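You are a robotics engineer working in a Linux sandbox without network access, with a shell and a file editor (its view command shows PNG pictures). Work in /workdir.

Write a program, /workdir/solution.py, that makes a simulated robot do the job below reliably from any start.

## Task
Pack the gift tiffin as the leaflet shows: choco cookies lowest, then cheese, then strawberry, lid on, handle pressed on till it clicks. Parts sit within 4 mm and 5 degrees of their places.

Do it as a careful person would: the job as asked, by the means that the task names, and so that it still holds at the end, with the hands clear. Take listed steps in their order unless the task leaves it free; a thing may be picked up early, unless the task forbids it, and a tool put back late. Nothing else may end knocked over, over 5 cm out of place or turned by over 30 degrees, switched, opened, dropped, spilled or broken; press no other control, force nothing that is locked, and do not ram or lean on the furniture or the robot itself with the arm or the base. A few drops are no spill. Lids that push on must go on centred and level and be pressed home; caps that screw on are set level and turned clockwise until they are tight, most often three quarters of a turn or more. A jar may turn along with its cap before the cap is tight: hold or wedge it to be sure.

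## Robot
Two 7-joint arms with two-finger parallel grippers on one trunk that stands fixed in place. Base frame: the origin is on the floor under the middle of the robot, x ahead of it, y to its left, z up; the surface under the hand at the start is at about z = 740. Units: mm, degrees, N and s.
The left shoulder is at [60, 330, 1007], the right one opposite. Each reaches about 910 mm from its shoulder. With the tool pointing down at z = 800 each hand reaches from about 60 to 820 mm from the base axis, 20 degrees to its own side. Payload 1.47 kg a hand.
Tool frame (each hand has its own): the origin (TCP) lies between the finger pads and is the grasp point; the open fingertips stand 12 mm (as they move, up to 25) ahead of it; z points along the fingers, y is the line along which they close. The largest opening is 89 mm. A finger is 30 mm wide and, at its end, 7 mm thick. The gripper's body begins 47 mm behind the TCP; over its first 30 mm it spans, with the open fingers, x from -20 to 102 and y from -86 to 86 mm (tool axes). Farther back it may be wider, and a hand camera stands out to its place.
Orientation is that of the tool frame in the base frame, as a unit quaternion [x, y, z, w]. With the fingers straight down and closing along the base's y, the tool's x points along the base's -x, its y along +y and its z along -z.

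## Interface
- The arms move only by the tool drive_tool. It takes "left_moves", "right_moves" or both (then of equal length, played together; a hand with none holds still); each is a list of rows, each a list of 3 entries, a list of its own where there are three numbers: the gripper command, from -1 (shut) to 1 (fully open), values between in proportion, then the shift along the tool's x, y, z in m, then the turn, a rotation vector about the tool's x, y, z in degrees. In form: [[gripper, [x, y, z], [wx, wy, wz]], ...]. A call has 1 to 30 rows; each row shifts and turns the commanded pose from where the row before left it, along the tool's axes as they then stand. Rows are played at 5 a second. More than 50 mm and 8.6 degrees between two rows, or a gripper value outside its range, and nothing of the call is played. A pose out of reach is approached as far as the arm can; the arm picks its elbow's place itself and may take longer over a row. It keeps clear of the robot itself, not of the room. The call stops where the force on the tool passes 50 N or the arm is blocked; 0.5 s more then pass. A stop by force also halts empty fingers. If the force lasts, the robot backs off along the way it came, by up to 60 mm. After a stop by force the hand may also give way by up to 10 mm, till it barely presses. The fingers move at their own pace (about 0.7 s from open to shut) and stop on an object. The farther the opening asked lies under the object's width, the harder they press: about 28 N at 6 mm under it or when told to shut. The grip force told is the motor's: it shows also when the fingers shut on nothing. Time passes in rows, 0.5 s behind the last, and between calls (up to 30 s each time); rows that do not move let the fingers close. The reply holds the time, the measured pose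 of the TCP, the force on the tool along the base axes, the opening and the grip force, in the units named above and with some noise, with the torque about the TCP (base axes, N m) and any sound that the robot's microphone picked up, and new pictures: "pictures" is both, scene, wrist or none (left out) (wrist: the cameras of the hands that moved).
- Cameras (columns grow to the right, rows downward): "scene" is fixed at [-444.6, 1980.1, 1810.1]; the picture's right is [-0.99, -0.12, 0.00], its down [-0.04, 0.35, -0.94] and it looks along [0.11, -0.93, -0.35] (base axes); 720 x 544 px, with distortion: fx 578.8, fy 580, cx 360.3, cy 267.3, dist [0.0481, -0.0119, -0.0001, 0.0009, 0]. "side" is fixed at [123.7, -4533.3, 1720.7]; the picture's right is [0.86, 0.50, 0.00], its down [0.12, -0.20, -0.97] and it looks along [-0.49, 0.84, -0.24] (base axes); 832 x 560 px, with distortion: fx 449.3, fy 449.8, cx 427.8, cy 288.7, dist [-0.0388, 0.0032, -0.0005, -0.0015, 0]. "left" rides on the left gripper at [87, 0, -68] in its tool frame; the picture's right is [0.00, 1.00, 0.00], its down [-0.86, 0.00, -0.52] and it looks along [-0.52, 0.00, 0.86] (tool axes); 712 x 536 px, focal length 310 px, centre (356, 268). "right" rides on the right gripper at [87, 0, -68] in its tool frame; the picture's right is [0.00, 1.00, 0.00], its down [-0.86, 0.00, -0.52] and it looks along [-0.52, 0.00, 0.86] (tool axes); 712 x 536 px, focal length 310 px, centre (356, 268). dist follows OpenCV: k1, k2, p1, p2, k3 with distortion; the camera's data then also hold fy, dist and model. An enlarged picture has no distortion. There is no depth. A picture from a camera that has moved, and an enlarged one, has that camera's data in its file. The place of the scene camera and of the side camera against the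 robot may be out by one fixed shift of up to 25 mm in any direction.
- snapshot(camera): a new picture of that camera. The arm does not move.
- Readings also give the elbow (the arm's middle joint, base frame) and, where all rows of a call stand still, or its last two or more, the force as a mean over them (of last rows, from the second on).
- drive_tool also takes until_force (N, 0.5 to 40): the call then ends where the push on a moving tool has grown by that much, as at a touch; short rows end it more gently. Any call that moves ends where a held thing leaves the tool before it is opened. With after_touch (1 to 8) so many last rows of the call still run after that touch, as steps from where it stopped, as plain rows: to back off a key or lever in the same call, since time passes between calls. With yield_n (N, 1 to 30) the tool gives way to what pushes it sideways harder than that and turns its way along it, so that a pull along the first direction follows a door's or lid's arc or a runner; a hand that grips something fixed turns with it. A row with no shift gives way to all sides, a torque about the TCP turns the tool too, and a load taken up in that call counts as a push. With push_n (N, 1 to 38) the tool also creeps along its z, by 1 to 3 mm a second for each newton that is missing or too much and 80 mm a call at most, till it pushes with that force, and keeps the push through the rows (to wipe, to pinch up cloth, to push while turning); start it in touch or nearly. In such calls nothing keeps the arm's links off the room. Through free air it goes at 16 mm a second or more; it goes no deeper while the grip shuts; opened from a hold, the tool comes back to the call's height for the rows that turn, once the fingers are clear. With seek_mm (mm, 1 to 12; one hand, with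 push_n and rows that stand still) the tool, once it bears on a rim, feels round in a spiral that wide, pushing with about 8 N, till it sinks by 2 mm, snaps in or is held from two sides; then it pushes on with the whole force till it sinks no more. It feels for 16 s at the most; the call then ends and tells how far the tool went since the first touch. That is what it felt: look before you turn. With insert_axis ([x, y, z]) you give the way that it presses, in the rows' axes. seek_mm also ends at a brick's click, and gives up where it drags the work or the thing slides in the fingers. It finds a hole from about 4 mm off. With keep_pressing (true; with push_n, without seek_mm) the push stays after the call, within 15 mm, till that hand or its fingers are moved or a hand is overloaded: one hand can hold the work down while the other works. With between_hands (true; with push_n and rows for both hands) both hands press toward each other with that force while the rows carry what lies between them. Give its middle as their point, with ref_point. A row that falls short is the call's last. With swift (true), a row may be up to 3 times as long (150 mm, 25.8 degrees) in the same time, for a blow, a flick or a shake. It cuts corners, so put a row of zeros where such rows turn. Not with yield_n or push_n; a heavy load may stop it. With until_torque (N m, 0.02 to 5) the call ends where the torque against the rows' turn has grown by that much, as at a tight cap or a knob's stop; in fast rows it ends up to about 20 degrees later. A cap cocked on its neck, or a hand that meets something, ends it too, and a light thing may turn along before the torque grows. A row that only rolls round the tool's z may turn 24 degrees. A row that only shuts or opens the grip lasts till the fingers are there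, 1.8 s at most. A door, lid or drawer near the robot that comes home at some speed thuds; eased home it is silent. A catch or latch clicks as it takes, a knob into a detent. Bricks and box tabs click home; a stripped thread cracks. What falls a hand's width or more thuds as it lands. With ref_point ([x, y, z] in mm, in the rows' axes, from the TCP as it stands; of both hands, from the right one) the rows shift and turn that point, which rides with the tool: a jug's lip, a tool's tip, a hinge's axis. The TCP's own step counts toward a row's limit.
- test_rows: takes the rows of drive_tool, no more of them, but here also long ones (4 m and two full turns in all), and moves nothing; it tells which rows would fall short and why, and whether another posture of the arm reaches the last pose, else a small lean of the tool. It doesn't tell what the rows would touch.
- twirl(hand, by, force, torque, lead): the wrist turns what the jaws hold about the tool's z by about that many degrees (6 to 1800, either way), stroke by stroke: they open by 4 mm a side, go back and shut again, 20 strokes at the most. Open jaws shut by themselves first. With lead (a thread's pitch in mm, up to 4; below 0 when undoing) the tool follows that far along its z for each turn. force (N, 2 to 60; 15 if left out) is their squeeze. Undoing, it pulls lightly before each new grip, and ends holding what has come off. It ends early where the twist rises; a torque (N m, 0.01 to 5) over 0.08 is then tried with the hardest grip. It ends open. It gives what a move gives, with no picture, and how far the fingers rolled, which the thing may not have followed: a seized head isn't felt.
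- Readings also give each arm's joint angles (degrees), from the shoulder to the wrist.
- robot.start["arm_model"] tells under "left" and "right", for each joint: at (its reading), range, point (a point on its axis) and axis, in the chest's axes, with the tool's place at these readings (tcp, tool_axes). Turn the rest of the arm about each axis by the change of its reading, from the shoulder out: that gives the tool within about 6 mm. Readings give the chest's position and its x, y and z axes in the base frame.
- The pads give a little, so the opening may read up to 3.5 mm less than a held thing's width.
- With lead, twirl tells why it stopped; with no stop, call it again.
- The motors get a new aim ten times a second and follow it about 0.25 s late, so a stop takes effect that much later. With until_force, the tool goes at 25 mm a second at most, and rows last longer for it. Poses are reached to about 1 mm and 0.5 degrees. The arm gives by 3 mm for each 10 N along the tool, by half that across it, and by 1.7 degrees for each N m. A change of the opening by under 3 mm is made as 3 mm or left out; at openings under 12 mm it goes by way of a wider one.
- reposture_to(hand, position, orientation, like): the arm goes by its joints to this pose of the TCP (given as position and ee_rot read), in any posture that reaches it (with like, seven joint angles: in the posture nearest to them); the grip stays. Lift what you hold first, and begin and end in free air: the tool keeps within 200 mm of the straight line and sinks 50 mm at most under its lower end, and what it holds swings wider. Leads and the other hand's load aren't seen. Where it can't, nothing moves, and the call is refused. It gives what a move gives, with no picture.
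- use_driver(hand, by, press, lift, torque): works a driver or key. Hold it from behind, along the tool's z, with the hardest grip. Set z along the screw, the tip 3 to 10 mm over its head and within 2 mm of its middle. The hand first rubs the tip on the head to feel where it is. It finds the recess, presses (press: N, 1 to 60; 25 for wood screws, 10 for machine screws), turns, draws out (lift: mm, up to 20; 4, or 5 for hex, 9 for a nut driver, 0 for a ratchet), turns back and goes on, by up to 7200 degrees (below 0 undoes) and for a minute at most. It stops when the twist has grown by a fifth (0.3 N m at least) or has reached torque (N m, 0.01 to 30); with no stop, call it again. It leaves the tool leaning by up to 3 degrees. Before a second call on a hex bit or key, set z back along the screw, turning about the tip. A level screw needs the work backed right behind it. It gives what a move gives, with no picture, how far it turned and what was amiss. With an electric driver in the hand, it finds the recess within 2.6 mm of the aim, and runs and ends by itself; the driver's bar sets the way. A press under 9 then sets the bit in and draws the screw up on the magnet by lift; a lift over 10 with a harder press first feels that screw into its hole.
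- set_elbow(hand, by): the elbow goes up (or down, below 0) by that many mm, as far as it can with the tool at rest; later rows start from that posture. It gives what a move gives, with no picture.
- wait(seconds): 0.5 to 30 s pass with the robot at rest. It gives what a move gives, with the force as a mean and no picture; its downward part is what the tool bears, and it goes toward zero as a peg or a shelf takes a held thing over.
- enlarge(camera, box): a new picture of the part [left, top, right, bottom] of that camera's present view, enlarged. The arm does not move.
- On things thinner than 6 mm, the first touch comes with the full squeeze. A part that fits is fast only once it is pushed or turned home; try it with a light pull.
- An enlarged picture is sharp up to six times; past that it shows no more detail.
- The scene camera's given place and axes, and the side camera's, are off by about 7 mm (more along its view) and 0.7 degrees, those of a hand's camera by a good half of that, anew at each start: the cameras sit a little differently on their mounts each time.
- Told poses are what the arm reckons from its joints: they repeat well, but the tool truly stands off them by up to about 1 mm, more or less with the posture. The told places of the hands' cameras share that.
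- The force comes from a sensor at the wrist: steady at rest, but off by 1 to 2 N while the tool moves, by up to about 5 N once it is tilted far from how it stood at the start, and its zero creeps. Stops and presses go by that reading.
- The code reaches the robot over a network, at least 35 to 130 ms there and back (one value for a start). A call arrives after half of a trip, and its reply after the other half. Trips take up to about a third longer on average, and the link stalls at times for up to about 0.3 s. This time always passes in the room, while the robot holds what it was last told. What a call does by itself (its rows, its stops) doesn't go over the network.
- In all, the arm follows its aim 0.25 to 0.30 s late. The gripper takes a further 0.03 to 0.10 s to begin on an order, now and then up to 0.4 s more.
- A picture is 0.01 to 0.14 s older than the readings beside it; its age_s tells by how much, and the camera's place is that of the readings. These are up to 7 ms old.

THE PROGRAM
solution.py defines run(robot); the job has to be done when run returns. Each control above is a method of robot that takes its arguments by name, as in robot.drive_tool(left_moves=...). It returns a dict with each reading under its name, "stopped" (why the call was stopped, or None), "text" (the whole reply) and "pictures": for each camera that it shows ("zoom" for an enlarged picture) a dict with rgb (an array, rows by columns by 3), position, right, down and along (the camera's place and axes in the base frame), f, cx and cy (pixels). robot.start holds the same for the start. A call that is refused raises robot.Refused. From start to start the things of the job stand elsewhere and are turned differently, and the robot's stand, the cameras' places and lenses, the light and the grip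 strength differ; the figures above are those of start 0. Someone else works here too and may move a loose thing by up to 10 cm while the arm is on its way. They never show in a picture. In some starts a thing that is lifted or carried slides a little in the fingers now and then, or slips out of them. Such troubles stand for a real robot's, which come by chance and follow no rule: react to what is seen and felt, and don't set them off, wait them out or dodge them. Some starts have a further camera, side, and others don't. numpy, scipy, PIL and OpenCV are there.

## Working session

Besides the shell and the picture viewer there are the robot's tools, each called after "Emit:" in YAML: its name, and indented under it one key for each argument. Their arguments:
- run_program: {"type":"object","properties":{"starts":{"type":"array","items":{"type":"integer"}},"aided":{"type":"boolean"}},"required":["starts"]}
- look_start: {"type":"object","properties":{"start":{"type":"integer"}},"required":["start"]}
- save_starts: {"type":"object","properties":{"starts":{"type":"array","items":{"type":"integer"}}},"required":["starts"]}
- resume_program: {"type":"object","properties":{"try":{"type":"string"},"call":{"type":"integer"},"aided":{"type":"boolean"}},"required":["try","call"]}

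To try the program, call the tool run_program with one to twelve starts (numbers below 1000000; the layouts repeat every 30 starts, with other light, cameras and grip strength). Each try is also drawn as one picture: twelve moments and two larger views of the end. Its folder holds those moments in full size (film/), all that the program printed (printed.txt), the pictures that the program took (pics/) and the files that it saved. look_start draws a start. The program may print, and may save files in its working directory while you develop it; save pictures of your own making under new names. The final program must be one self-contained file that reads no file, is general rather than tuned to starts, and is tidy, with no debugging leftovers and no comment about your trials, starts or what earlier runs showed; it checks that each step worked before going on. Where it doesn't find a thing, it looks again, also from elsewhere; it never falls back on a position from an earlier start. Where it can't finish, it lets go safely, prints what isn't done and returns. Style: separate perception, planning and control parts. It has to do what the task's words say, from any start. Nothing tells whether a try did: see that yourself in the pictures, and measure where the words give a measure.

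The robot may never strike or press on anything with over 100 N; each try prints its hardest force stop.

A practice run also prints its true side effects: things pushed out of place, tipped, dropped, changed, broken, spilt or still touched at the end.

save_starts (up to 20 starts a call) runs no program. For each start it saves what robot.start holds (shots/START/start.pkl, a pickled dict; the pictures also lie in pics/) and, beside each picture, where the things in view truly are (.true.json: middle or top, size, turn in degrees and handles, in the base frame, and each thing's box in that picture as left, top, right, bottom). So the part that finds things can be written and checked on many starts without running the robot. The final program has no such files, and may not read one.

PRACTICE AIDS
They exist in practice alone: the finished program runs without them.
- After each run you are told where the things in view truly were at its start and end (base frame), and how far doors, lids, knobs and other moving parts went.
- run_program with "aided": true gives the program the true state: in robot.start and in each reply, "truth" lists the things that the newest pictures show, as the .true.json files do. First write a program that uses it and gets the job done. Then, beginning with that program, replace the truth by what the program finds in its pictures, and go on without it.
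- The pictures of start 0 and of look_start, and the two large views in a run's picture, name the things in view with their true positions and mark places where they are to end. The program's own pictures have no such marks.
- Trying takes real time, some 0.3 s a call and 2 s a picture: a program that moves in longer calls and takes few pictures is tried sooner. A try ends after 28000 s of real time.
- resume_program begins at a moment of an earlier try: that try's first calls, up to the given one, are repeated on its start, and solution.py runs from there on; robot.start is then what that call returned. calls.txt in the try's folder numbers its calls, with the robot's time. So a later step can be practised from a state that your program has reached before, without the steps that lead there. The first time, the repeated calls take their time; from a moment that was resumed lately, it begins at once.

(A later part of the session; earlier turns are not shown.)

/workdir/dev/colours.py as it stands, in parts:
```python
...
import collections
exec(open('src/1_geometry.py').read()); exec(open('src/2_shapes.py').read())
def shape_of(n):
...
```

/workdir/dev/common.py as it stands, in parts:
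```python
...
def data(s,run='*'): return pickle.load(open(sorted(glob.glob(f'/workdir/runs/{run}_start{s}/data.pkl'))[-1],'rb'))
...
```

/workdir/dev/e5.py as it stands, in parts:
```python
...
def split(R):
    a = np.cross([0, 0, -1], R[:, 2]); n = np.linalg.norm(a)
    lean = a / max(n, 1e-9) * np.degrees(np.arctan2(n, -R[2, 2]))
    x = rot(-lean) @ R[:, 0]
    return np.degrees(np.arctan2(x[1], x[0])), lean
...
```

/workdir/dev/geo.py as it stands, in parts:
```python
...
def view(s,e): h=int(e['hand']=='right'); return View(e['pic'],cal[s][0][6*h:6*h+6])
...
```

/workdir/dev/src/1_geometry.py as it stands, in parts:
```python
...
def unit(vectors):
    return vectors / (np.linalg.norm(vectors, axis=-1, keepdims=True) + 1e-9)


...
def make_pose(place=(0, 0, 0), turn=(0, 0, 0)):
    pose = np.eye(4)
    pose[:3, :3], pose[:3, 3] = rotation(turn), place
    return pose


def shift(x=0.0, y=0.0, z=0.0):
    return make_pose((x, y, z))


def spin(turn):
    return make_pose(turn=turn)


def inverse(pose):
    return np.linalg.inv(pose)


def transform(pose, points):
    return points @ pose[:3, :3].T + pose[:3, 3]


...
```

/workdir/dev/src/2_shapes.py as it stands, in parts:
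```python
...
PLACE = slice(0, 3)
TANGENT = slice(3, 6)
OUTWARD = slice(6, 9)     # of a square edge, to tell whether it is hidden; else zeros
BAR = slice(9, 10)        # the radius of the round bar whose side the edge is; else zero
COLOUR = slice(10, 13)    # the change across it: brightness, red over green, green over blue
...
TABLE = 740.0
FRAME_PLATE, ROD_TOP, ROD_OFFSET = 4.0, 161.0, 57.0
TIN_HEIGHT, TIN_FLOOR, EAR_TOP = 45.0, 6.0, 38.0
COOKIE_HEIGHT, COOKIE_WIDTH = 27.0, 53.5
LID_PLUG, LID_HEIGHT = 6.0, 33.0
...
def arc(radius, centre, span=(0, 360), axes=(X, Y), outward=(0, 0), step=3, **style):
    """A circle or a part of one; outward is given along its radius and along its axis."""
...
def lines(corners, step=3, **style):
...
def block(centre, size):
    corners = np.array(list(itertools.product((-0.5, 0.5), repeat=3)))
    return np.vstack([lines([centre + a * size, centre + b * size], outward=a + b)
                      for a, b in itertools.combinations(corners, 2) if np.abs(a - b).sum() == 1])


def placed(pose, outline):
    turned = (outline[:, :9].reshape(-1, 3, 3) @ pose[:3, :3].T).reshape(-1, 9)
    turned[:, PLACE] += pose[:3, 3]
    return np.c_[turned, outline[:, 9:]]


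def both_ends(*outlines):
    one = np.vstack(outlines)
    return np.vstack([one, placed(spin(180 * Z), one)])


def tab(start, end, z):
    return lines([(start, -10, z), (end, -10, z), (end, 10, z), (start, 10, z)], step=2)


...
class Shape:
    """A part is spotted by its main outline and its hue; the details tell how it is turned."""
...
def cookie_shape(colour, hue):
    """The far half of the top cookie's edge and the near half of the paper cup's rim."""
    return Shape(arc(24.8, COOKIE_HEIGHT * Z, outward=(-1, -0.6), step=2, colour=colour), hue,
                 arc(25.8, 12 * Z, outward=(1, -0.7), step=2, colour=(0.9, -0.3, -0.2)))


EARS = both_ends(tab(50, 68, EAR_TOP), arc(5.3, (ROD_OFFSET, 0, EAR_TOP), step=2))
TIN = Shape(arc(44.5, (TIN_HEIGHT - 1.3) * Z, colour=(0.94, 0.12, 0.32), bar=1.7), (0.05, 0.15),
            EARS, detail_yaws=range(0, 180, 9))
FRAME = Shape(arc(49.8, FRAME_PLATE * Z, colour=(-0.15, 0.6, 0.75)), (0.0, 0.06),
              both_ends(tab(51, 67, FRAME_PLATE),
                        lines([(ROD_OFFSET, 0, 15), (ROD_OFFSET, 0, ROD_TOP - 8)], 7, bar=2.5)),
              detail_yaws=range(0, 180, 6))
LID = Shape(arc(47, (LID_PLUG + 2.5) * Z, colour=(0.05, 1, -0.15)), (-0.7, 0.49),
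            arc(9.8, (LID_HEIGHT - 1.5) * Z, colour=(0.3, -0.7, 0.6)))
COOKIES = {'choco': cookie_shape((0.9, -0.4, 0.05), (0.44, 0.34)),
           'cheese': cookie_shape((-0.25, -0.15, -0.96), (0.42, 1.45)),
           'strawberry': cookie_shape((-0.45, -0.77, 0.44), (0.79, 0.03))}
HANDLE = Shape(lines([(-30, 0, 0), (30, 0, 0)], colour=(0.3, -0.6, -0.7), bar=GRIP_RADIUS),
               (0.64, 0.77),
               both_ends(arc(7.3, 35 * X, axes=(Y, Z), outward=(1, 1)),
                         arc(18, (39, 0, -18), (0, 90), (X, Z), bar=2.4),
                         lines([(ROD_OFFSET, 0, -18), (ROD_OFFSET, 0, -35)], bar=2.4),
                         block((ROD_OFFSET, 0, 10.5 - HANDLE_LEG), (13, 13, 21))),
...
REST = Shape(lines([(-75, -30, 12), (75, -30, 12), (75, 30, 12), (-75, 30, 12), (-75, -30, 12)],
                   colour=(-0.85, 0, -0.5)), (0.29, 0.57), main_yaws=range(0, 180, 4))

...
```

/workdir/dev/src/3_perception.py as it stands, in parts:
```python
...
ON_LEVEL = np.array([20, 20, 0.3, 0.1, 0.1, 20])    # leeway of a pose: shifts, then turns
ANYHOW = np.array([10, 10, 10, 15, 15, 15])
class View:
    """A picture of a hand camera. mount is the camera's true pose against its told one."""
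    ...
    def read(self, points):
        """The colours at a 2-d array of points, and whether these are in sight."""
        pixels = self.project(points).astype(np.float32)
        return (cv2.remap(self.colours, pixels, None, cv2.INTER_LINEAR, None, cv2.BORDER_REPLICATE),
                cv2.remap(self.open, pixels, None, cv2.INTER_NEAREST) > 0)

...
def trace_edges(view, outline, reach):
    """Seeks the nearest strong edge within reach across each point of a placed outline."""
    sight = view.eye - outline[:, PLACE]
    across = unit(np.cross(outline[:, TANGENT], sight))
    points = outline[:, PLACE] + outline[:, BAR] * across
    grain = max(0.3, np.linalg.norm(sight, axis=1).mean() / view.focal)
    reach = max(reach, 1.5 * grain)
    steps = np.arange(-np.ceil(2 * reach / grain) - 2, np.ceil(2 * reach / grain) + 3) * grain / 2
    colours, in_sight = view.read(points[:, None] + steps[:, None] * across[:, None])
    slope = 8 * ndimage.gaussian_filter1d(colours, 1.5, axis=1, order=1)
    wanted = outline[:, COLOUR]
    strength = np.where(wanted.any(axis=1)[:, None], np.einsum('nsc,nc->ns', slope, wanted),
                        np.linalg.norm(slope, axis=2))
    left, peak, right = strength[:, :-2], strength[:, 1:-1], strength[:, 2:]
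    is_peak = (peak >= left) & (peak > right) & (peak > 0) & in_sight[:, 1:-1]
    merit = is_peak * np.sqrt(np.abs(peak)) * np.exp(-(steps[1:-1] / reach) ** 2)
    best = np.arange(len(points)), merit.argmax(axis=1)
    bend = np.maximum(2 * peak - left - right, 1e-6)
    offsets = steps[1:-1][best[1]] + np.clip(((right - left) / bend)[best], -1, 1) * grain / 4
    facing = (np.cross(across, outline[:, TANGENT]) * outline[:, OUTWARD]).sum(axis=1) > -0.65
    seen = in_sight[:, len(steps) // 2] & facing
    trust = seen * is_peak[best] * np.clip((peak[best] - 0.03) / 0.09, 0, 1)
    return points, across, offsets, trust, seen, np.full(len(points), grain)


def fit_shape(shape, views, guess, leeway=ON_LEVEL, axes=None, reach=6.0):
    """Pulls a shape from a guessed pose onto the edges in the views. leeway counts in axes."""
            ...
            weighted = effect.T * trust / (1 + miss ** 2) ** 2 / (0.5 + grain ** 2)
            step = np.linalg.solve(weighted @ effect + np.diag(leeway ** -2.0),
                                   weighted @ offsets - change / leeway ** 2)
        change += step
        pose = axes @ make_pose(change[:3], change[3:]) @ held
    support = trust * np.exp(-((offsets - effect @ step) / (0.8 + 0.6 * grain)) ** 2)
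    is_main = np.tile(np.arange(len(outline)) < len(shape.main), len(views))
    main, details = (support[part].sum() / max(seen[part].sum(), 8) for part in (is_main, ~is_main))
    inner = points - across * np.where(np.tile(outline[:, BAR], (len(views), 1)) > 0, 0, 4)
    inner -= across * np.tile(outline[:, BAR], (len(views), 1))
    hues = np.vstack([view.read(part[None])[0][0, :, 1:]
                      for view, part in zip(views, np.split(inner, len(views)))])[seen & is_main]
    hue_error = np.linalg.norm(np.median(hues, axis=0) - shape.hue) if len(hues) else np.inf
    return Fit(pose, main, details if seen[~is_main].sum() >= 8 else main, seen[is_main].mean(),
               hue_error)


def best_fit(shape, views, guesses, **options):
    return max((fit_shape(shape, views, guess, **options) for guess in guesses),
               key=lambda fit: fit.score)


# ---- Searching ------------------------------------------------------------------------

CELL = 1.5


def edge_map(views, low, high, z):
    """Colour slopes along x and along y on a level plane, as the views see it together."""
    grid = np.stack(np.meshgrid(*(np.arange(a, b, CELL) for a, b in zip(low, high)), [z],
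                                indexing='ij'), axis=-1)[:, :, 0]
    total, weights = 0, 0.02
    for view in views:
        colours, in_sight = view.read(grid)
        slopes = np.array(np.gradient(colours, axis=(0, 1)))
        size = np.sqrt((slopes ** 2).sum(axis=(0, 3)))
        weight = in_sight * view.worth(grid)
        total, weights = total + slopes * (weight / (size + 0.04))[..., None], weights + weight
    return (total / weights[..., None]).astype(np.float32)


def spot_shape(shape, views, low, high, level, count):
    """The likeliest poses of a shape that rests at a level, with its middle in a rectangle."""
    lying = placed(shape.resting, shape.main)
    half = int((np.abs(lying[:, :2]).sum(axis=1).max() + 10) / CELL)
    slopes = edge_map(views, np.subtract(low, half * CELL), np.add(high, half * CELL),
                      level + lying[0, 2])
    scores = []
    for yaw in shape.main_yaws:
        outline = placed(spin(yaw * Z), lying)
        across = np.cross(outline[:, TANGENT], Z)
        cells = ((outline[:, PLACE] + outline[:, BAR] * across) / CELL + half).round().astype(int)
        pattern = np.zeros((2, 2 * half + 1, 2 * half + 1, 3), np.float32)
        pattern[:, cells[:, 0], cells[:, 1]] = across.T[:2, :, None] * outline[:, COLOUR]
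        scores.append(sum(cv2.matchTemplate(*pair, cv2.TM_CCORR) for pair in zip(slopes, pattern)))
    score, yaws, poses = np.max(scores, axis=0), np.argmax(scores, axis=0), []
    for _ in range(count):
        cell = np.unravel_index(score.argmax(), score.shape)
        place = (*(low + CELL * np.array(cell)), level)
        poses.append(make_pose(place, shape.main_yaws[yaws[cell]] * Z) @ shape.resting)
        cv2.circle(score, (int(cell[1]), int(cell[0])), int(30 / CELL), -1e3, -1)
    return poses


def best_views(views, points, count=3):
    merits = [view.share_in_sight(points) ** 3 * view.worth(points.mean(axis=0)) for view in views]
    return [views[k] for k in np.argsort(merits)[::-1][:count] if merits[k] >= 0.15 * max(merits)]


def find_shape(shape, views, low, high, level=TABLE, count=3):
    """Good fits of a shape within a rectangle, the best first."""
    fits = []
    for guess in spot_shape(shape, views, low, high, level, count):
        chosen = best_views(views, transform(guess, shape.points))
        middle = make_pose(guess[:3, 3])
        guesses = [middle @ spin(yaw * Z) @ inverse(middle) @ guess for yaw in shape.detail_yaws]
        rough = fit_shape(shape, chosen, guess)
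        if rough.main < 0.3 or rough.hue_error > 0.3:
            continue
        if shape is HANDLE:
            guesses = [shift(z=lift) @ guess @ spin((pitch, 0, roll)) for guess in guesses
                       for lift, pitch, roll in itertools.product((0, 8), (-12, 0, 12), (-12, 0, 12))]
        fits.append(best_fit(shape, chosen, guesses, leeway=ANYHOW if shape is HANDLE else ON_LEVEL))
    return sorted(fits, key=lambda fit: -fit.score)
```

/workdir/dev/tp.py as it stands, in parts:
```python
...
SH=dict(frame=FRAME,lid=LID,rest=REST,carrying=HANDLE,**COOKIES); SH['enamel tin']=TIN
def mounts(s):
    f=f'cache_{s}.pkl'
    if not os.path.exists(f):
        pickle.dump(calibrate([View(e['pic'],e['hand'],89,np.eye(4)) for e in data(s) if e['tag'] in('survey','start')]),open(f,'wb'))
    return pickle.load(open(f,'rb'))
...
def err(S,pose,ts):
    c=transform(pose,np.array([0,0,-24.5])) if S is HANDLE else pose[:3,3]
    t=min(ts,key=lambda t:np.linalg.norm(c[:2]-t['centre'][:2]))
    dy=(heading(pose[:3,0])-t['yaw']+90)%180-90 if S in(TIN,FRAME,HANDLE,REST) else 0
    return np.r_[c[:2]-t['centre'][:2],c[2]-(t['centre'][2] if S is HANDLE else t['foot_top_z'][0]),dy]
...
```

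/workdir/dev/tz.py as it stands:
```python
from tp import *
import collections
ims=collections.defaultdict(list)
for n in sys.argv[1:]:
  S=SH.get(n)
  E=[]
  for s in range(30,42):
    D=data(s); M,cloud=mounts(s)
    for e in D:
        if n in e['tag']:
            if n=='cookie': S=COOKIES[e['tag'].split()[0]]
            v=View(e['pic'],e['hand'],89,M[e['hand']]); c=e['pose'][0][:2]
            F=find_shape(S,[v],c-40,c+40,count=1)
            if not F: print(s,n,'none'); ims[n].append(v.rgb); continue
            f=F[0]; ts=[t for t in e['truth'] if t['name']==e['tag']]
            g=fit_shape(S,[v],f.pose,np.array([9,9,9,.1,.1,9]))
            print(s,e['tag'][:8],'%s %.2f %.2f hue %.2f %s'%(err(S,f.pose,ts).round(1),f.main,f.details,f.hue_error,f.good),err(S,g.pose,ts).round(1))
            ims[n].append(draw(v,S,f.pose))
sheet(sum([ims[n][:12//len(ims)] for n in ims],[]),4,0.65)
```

View /workdir/dev/a.png

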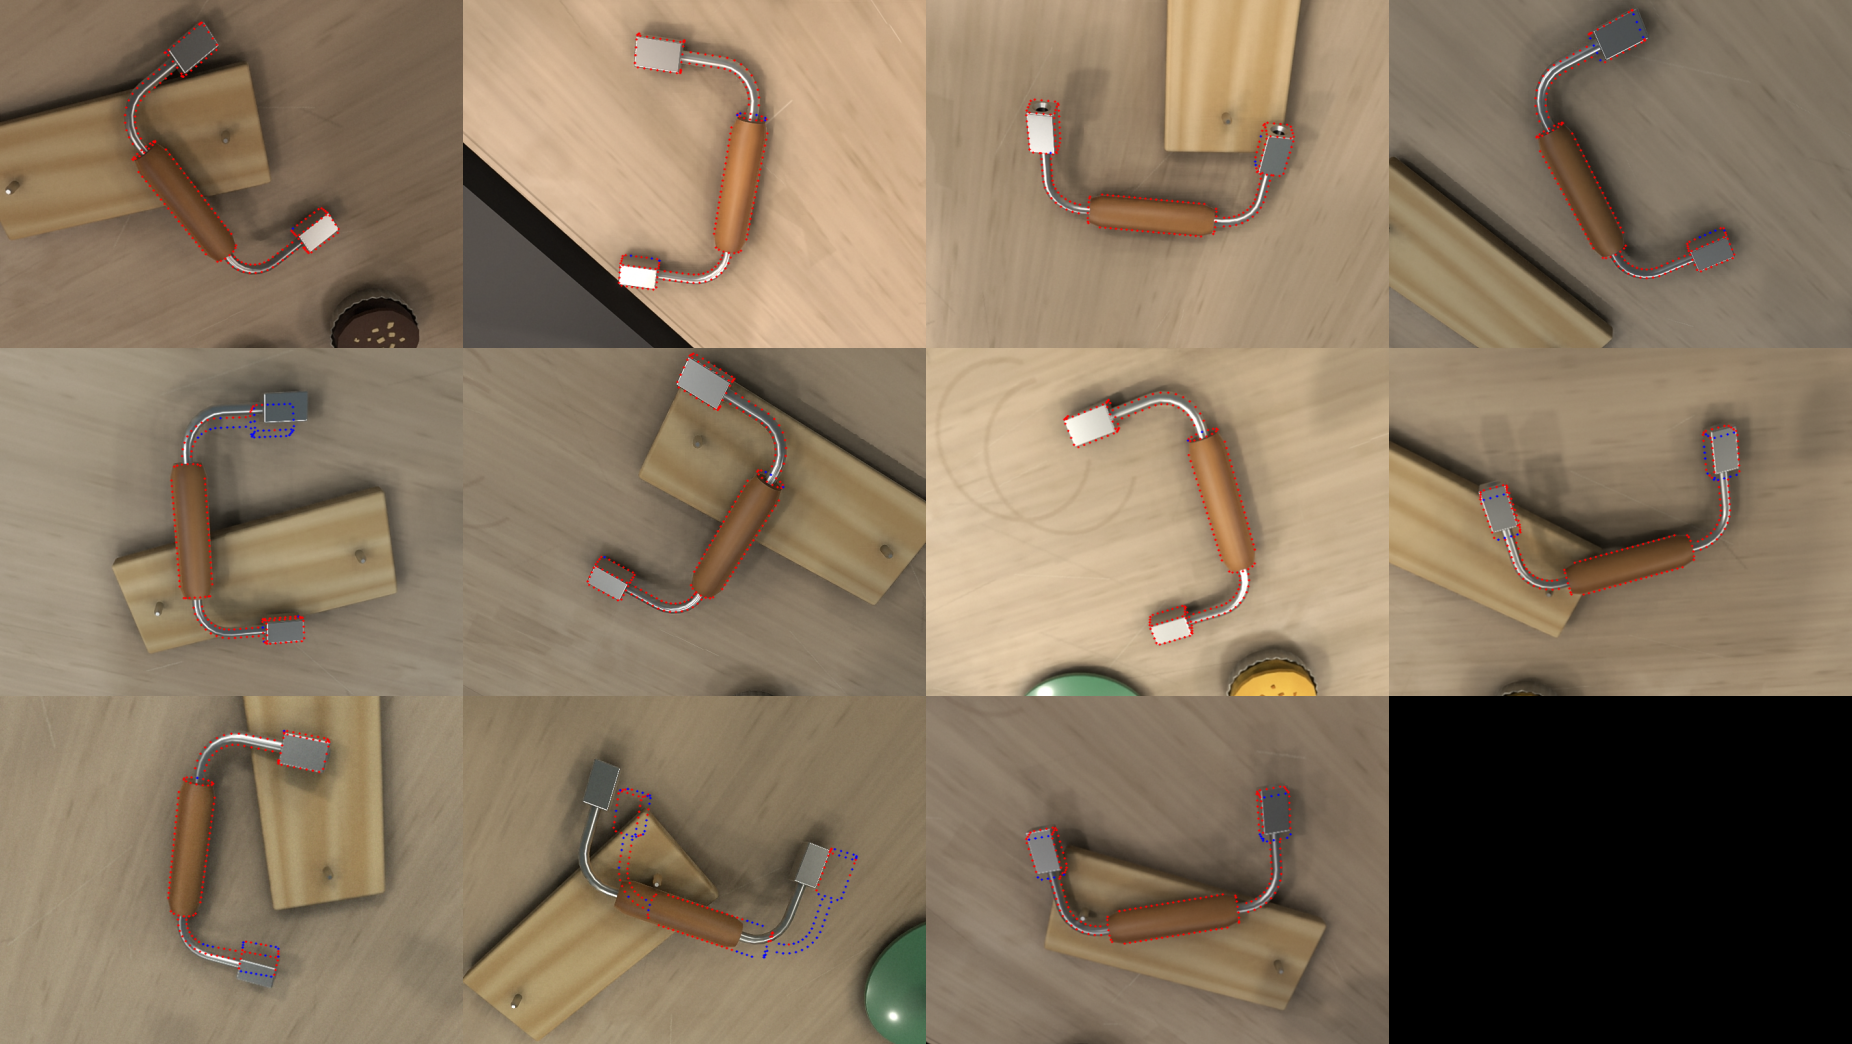

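```bash
cd /workdir/dev; python - <<'EOF'
s=open('src/3_perception.py').read()
a=s.index("    inner = points - across"); b=s.index("    hue_error = np")
s=s[:a]+'''    probes = [view.read(transform(pose, shape.main[None, :, PLACE] * (0.8, 0.8, 1))) for view in views]
    hues = np.vstack([colours[in_sight][:, 1:] for colours, in_sight in probes])
'''+s[b:]
s=s.replace("np.clip((peak[best] - 0.03) / 0.09, 0, 1)","np.tanh(np.maximum(peak[best] - 0.02, 0) / 0.13)")
a=s.index("def best_fit"); b=s.index("# ---- Searching")
s=s[:a]+'''def best_fit(shape, views, guesses, leeway=ON_LEVEL, axes=None, hops=0):
    """The best fit from several guesses and then from so many random hops around the best."""
    best = max((fit_shape(shape, views, guess, leeway, axes) for guess in guesses),
               key=lambda fit: fit.score)
    for number, hop in enumerate(np.random.default_rng(0).normal(size=(hops, 6))):
        hop *= leeway * (0.7 if number % 2 else 0.25)
        about = make_pose(best.pose[:3, 3]) if axes is None else axes
        guess = about @ make_pose(hop[:3], hop[3:]) @ inverse(about) @ best.pose
        best = max(best, fit_shape(shape, views, guess, leeway, axes), key=lambda fit: fit.score)
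    return best


'''+s[b:]
a=s.index("def find_shape")
s=s[:a]+'''def find_shape(shape, views, low, high, level=TABLE, count=3):
    """Good fits of a shape within a rectangle, the best first."""
    fits = []
    for guess in spot_shape(shape, views, low, high, level, count):
        chosen = best_views(views, transform(guess, shape.points))
        rough = fit_shape(shape, chosen, guess)
        if rough.main < 0.25 or rough.hue_error > 0.4:
            continue
        middle = make_pose(guess[:3, 3])
        guesses = [middle @ spin(yaw * Z) @ inverse(middle) @ guess for yaw in shape.detail_yaws]
        if shape is HANDLE:
            guesses = [shift(z=lift) @ guess @ make_pose(slide * X, tip * Y)
                       for guess, lift, slide, tip
                       in itertools.product(guesses, (0, 10), (-10, 0, 10), (-12, 0, 12))]
            fits.append(best_fit(shape, chosen, guesses, ANYHOW, hops=20))
        else:
            fits.append(best_fit(shape, chosen, guesses))
    return sorted(fits, key=lambda fit: -fit.score)


'''
s=s.replace("CELL = 1.5\n\n\n","").replace("def edge_map(views, low, high, z):","def edge_map(views, low, high, z, cell):")
a=s.index("def spot_shape"); b=s.index("def best_views")
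s=s[:a]+'''def spot_shape(shape, views, low, high, level, count):
    """The likeliest poses of a shape that rests at a level, with its middle in a rectangle."""
    lying = placed(shape.resting, shape.main)
    cell = 1.5 if shape is TIN else 2.5
    half = int((np.linalg.norm(lying[:, :2], axis=1).max() + 10) / cell)
    slopes = edge_map(views, np.subtract(low, half * cell), np.add(high, half * cell),
                      level + lying[0, 2], cell)
    scores = []
    for yaw in shape.main_yaws:
        outline = placed(spin(yaw * Z), lying)
        across = np.cross(outline[:, TANGENT], Z)
        rows, columns, _ = ((outline[:, PLACE] + outline[:, BAR] * across) / cell).round().T + half
        pattern = np.zeros((2, 2 * half + 1, 2 * half + 1, 3), np.float32)
        pattern[:, rows.astype(int), columns.astype(int)] = across.T[:2, :, None] * outline[:, COLOUR]
        scores.append(sum(cv2.matchTemplate(*pair, cv2.TM_CCORR) for pair in zip(slopes, pattern)))
    score, yaws, poses = np.max(scores, axis=0), np.argmax(scores, axis=0), []
    for _ in range(count):
        row, column = map(int, np.unravel_index(score.argmax(), score.shape))
        place = (low[0] + cell * row, low[1] + cell * column, level)
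        poses.append(make_pose(place, shape.main_yaws[yaws[row, column]] * Z) @ shape.resting)
        cv2.circle(score, (column, row), int(40 / cell), -1e3, -1)
    return poses


'''+s[b:]
s=s.replace("np.arange(a, b, CELL)","np.arange(a, b, cell)")
open('src/3_perception.py','w').write(s)
s=open('src/2_shapes.py').read()
s=s.replace("(0.05, 0.15)","(0.1, 0.26)")
open('src/2_shapes.py','w').write(s)
EOF
cat > dims.py <<'EOF'
from tp import *
from scipy.optimize import minimize
def tin(p): return Shape(arc(p[0],p[1]*Z,colour=(0.94,0.12,0.32),bar=p[2]),(0,0),both_ends(lines([(50,-p[3],p[5]),(p[4],-p[3],p[5]),(p[4],p[3],p[5]),(50,p[3],p[5])],2.3),arc(p[6],(p[7],0,p[5]),step=2.2)))
def frame(p): return Shape(arc(p[0],p[1]*Z,colour=(-0.15,0.6,0.75)),(0,0),both_ends(lines([(51,-p[2],p[1]),(p[3],-p[2],p[1]),(p[3],p[2],p[1]),(51,p[2],p[1])],2.3),lines([(p[4],0,15),(p[4],0,150)],7,bar=p[5])))
def lid(p): return Shape(arc(p[0],p[1]*Z,colour=(0.05,1,-0.15)),(0,0),arc(p[2],p[3]*Z,colour=(0.3,-0.7,0.6),outward=(-1,-0.6)))
def handle(p): return Shape(lines([(-28,0,0),(28,0,0)],colour=(0.3,-0.6,-0.7),bar=p[0]),(0,0),both_ends(arc(p[1],p[2]*X,axes=(Y,Z),outward=(1,1)),arc(p[3],(p[4]-p[3],0,-p[3]),(0,90),(X,Z),bar=p[5]),lines([(p[4],0,-20),(p[4],0,-35)],bar=p[5]),block((p[4],0,-(p[6]+p[7])/2),(p[8],p[9],p[7]-p[6]))))
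CK=[None]
def cookie(p): return Shape(arc(p[0],p[1]*Z,outward=(-1,-0.6),step=2,colour=CK[0]),(0,0),arc(p[2],p[3]*Z,outward=(1,-0.7),step=2,colour=(0.9,-0.3,-0.2)))
for n,mk,p0 in [('enamel tin',tin,[44.5,43.7,1.7,10,68,38,5.3,57]),('frame',frame,[49.8,4,10,67,57,2.5]),('lid',lid,[47,8.5,9.8,31.5]),('cookie',cookie,[24.8,27,25.8,12]),('carrying',handle,[9,7.3,35,18,57,2.4,37,58,13,13])]:
    if n not in sys.argv: continue
    cases=[]
    for s in range(30,42):
        D=data(s); M,cloud=mounts(s)
        V=[View(e['pic'],e['hand'],89,M[e['hand']]) for e in D if e['tag']=='survey']
        for e in D:
            if n in e['tag'] and not(n=='frame' and s in(36,40)):
                S=COOKIES[e['tag'].split()[0]] if n=='cookie' else SH[n]
                v=View(e['pic'],e['hand'],89,M[e['hand']]); c=e['pose'][0][:2]
                vs=[v]+best_views(V,S.points+[*c,740],4)
                f=find_shape(S,vs,c-40,c+40,count=1)[0]
                f=best_fit(S,vs,[f.pose],ANYHOW if S is HANDLE else ON_LEVEL,hops=10)
                if S is HANDLE: print(s,err(S,f.pose,[t for t in e['truth'] if t['name']==e['tag']]),f.score)
                cases.append([vs,f.pose,S.main[0,COLOUR]])
    def strength(p):
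        tot=0
        for vs,pose,col in cases:
            CK[0]=col; o=placed(pose,mk(p).outline)
            for k,v in enumerate(vs):
                a=unit(np.cross(o[:,TANGENT],v.eye-o[:,PLACE])); q=o[:,PLACE]+a*o[:,BAR]; d=0.4 if k==0 else 0.8
                c,ok=v.read(np.array([q+d*a,q-d*a])); df=c[0]-c[1]
                fa=(np.cross(a,o[:,TANGENT])*o[:,OUTWARD]).sum(1)>-0.65
                st=np.where(o[:,COLOUR].any(1),(df*o[:,COLOUR]).sum(1),np.linalg.norm(df,axis=1))
                tot+=(np.tanh(st/0.3)*ok[0]*fa).mean()
        return -tot
    p=np.array(p0,float)
    for it in range(3):
        for k in range(len(p)):
            g=np.arange(-6,7)*[0.4,0.2,0.1][it]; p[k]+=g[np.argmin([strength(p+np.eye(len(p))[k]*d) for d in g])]
        for c in cases:
            CK[0]=c[2]; c[1]=fit_shape(mk(p),c[0],c[1] if n=='carrying' else shift(z=740-c[1][2,3])@c[1],ANYHOW if n=='carrying' else np.array([9,9,.01,.01,.01,9]),reach=2).pose
        print(n,p,strength(p))
EOF
(python dims.py "enamel tin" frame lid > o1 &  python dims.py cookie carrying >o2; wait); cat o1 o2
```

```text
enamel tin [44.9 42.5  1.7  8.8 68.  40.4  3.7 56.6] -36.29793115961588
enamel tin [44.9 42.3  1.5  8.8 68.  40.   3.7 56.8] -36.74074338534528
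enamel tin [45.  42.2  1.6  8.9 68.1 39.7  3.6 56.9] -36.833360448376965
frame [49.8  4.  10.  66.6 57.   2.5] -22.950679954988153
frame [49.8  4.   9.8 66.8 57.   2.3] -23.051300747780644
frame [49.9  3.9  9.8 66.7 56.9  2.4] -23.105377085848243
lid [47.   8.5  9.8 31.9] -37.93854880727614
lid [47.   7.7  9.8 31.3] -38.48729984331276
lid [47.1  7.3  9.9 30.7] -38.637379019453924
cookie [24.8 25.4 25.8 13.6] -20.327965609996795
cookie [24.8 24.6 26.  13.6] -21.21218658650209
cookie [25.  24.  26.2 14.1] -21.80617813135848
30 [ 1.42 -1.41 -1.32 -0.36] 1.6540488169792416
31 [ 0.97  0.48  0.65 -0.55] 1.6510399399457973
32 [ 0.5  -1.22 -0.7  -0.34] 1.5762452032627914
33 [-0.66 -0.87 -0.3  -0.16] 1.6511750752347472Traceback (most recent call last):
  File "/workdir/dev/dims.py", line 20, in <module>
    f=find_shape(S,vs,c-40,c+40,count=1)[0]
      ~~~~~~~~~~~~~~~~~~~~~~~~~~~~~~~~~~^^^
IndexError: list index out of range
```

```bash
cd /workdir/dev; python - <<'EOF'
s=open('src/3_perception.py').read()
a=s.index("def spot_shape"); b=s.index("def best_views")
s=s[:a]+'''def spot_shape(shape, views, low, high, levels, count):
    """The likeliest poses of a shape that rests at one of the levels, within a rectangle."""
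    lying = placed(shape.resting, shape.main)
    cell = 1.5 if shape is TIN else 2.5
    half = int((np.linalg.norm(lying[:, :2], axis=1).max() + 10) / cell)
    scores, stances, poses = [], [], []
    for level in levels:
        slopes = edge_map(views, np.subtract(low, half * cell), np.add(high, half * cell),
                          level + lying[0, 2], cell)
        for yaw in shape.main_yaws:
            outline = placed(spin(yaw * Z), lying)
            across = np.cross(outline[:, TANGENT], Z)[:, :2]
            rows, columns = ((outline[:, :2] + outline[:, BAR] * across) / cell + half + 0.5).T.astype(int)
            pattern = np.zeros((2, 2 * half + 1, 2 * half + 1, 3), np.float32)
            pattern[:, rows, columns] = across.T[..., None] * outline[:, COLOUR]
            scores.append(sum(cv2.matchTemplate(*two, cv2.TM_CCORR) for two in zip(slopes, pattern)))
            stances.append(make_pose((*low, level), yaw * Z) @ shape.resting)
    score, stance = np.max(scores, axis=0), np.argmax(scores, axis=0)
    for _ in range(count):
        row, column = map(int, np.unravel_index(score.argmax(), score.shape))
        poses.append(shift(cell * row, cell * column) @ stances[stance[row, column]])
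        cv2.circle(score, (column, row), int(45 / cell), -1e3, -1)
    return poses


'''+s[b:]
s=s.replace('''    fits = []
    for guess in spot_shape(shape, views, low, high, level, count):''','''    fits, levels = [], (level, level + 8, level + 16) if shape is HANDLE else (level,)
    for guess in spot_shape(shape, views, low, high, levels, count):''')
s=s.replace('''            guesses = [shift(z=lift) @ guess @ make_pose(slide * X, tip * Y)
                       for guess, lift, slide, tip
                       in itertools.product(guesses, (0, 10), (-10, 0, 10), (-12, 0, 12))]''','''            guesses = [guess @ make_pose(slide * X, (a, 0, b)) for guess, slide, a, b
                       in itertools.product(guesses, (-9, 0, 9), (-8, 8), (-8, 8))]''')
open('src/3_perception.py','w').write(s)
s=open('src/2_shapes.py').read()
s=s.replace("45.0, 6.0, 38.0","45.0, 6.0, 40.0").replace("arc(44.5, (TIN_HEIGHT - 1.3) * Z","arc(44.9, (TIN_HEIGHT - 2.4) * Z").replace("bar=1.7","bar=1.6")
s=s.replace('''def tab(start, end, z):
    return lines([(start, -10, z), (end, -10, z), (end, 10, z), (start, 10, z)], step=2)''','''def tab(end, half, z):
    return lines([(50.5, -half, z), (end, -half, z), (end, half, z), (50.5, half, z)], step=2)''')
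s=s.replace("tab(50, 68, EAR_TOP)","tab(68, 9, EAR_TOP)").replace("tab(51, 67, FRAME_PLATE)","tab(66.8, 9.9, FRAME_PLATE)")
s=s.replace("(LID_PLUG + 2.5)","(LID_PLUG + 1.5)").replace("arc(9.8, (LID_HEIGHT - 1.5) * Z, colour","arc(9.9, (LID_HEIGHT - 2.3) * Z, outward=(-1, -0.6), step=1.5, colour")
s=s.replace("COOKIE_HEIGHT, COOKIE_WIDTH = 27.0","COOKIE_HEIGHT, COOKIE_WIDTH = 24.5").replace("arc(24.8, COOKIE","arc(25, COOKIE").replace("arc(25.8, 12 * Z","arc(26.1, 14 * Z")
s=s.replace("range(0, 180, 4)","range(0, 180, 5)")
open('src/2_shapes.py','w').write(s)
EOF
(python dims.py carrying > o1 &  python tz.py "enamel tin" cookie lid >o2; wait); cat o1 o2
```

```text
30 [ 1.44 -1.42 -1.4  -0.31] 1.651414547144468
31 [ 0.98  0.48  0.66 -0.55] 1.650383200458545
32 [ 0.5  -1.26 -0.74 -0.36] 1.5798882169406734
33 [-0.67 -0.87 -0.28 -0.16] 1.6513287022747773
34 [-0.71 -0.21 -1.07 -0.16] 1.659349535134701
35 [-0.89 -0.03 -0.31 -0.07] 1.6728720983866912
36 [-0.21 -0.04 -1.81  0.1 ] 1.6930256315886723
37 [ 0.66 -0.24 -0.99 -0.04] 1.5006510107087474
38 [ 0.13  0.39 -0.1  -0.1 ] 1.5377103577383293
39 [-0.32  0.04 -0.88  0.04] 1.6391306491070987
41 [-0.25  0.65 -0.17 -0.42] 1.6282165570218186
carrying [ 8.6  4.9 34.2 19.2 57.   2.  37.4 57.6 11.8 11.8] -27.032660564829843
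carrying [ 8.6  3.7 34.  19.2 57.2  1.8 37.2 57.6 11.8 11.2] -27.312941480397175
carrying [ 8.6  3.1 34.1 19.1 57.2  1.8 37.2 57.7 11.9 11.2] -27.38938124541659
30 enamel t [ 0.6  0.2 -0.5  0.5] 0.96 0.84 hue 0.15 True [ 0.2  0.  -1.5  0.4]
31 enamel t [-0.9 -0.2 -0.2  0.3] 0.96 0.90 hue 0.05 True [-1.1 -0.2 -0.5  0.4]
32 enamel t [ 0.8 -0.1  0.4  0.1] 0.96 0.91 hue 0.06 True [ 1.1 -0.2  1.2  0. ]
33 enamel t [-0.8  0.7 -0.2  0.1] 0.95 0.90 hue 0.06 True [-0.7  0.6 -0.6  0.1]
34 enamel t [-0.2  0.2  0.1 -0.2] 0.95 0.89 hue 0.08 True [-0.1  0.3  0.2 -0.2]
35 enamel t [0.2 0.3 0.3 0.3] 0.90 0.88 hue 0.05 True [0.2 0.1 1.  0.3]
36 enamel t [ 0.4 -0.1  0.1 -0.1] 0.96 0.91 hue 0.05 True [ 0.3 -0.1  0.4 -0.1]
37 enamel t [-0.2 -1.   0.1 -0.3] 0.95 0.88 hue 0.04 True [-0.  -1.   0.5 -0.3]
38 enamel t [-1.9 -0.1 -0.   0.2] 0.95 0.91 hue 0.03 True [-1.9 -0.1 -0.   0.2]
39 enamel t [-0.5 -1.  -0.3  0. ] 0.94 0.87 hue 0.08 True [-0.8 -0.9 -1.   0. ]
40 enamel t [ 0.2 -0.4 -0.1 -0.3] 0.90 0.90 hue 0.03 True [ 0.1 -0.3 -0.5 -0.3]
41 enamel t [-0.6  0.1  0.2  0. ] 0.95 0.89 hue 0.03 True [-0.6  0.3  0.8  0. ]
30 strawber [ 0.8 -1.6 -0.   0. ] 0.84 0.90 hue 0.16 True [ 0.6 -1.3 -0.9  0. ]
31 choco co [-1.1  0.4 -0.1  0. ] 0.68 0.86 hue 0.04 True [-1.7 -0.2 -2.7  0. ]
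32 cheese c [ 0.8 -0.8  0.   0. ] 0.79 0.91 hue 0.07 True [ 1.3 -0.4  2.9  0. ]
33 choco co [-0.1  0.6 -0.   0. ] 0.70 0.91 hue 0.13 True [-0.1  0.5 -0.3  0. ]
34 strawber [ 0.2 -0.1  0.   0. ] 0.84 0.93 hue 0.10 True [ 0.3 -0.3  0.6  0. ]
35 cheese c [-0.9  0.1 -0.   0. ] 0.83 0.91 hue 0.02 True [-1.  -0.   0.7  0. ]
36 cheese c [-0.1  0.4  0.   0. ] 0.86 0.92 hue 0.09 True [-0.3  0.1  1.3  0. ]
38 choco co [-0.5  0.6 -0.   0. ] 0.72 0.91 hue 0.04 True [-0.5  0.6 -0.1  0. ]
39 cheese c [-0.3 -0.2  0.   0. ] 0.77 0.92 hue 0.13 True [-0.3 -0.3  0.1  0. ]
40 cheese c [-0.5  0.3  0.   0. ] 0.87 0.91 hue 0.02 True [-0.7  0.1  1.4  0. ]
41 strawber [-0.9  0.7  0.   0. ] 0.78 0.89 hue 0.07 True [-1.5  0.5  1.9  0. ]
30 enamel l [ 0.4 -0.3 -0.2  0. ] 0.97 0.93 hue 0.11 True [ 0.2 -0.5 -0.9  0. ]
31 enamel l [-0.4  0.7 -0.1  0. ] 0.99 0.97 hue 0.05 True [-0.4  0.8 -0.4  0. ]
32 enamel l [ 1.8 -0.9  0.2  0. ] 0.98 0.94 hue 0.06 True [ 1.9 -1.1  0.9  0. ]
33 enamel l [-0.2  0.7  0.   0. ] 0.99 0.95 hue 0.13 True [-0.2  0.7  0.   0. ]
34 enamel l [ 0.1  0.  -0.   0. ] 0.99 0.93 hue 0.18 True [ 0.1  0.  -0.   0. ]
35 enamel l [-0.6  0.6  0.   0. ] 0.99 0.94 hue 0.10 True [-0.6  0.6  0.2  0. ]
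36 enamel l [ 0.  -0.7  0.2  0. ] 0.97 0.95 hue 0.07 True [ 0.1 -0.4  1.   0. ]
37 enamel l [-0.2 -0.9 -0.   0. ] 0.98 0.95 hue 0.01 True [-0.2 -0.9 -0.1  0. ]
38 enamel l [-1.7  1.3  0.   0. ] 0.99 0.92 hue 0.03 True [-1.7  1.3  0.2  0. ]
40 enamel l [ 0.4  0.4 -0.1  0. ] 0.99 0.97 hue 0.09 True [ 0.4  0.4 -0.3  0. ]
41 enamel l [-0.3  0.2  0.2  0. ] 0.97 0.91 hue 0.08 True [-0.1  0.3  1.   0. ]
```

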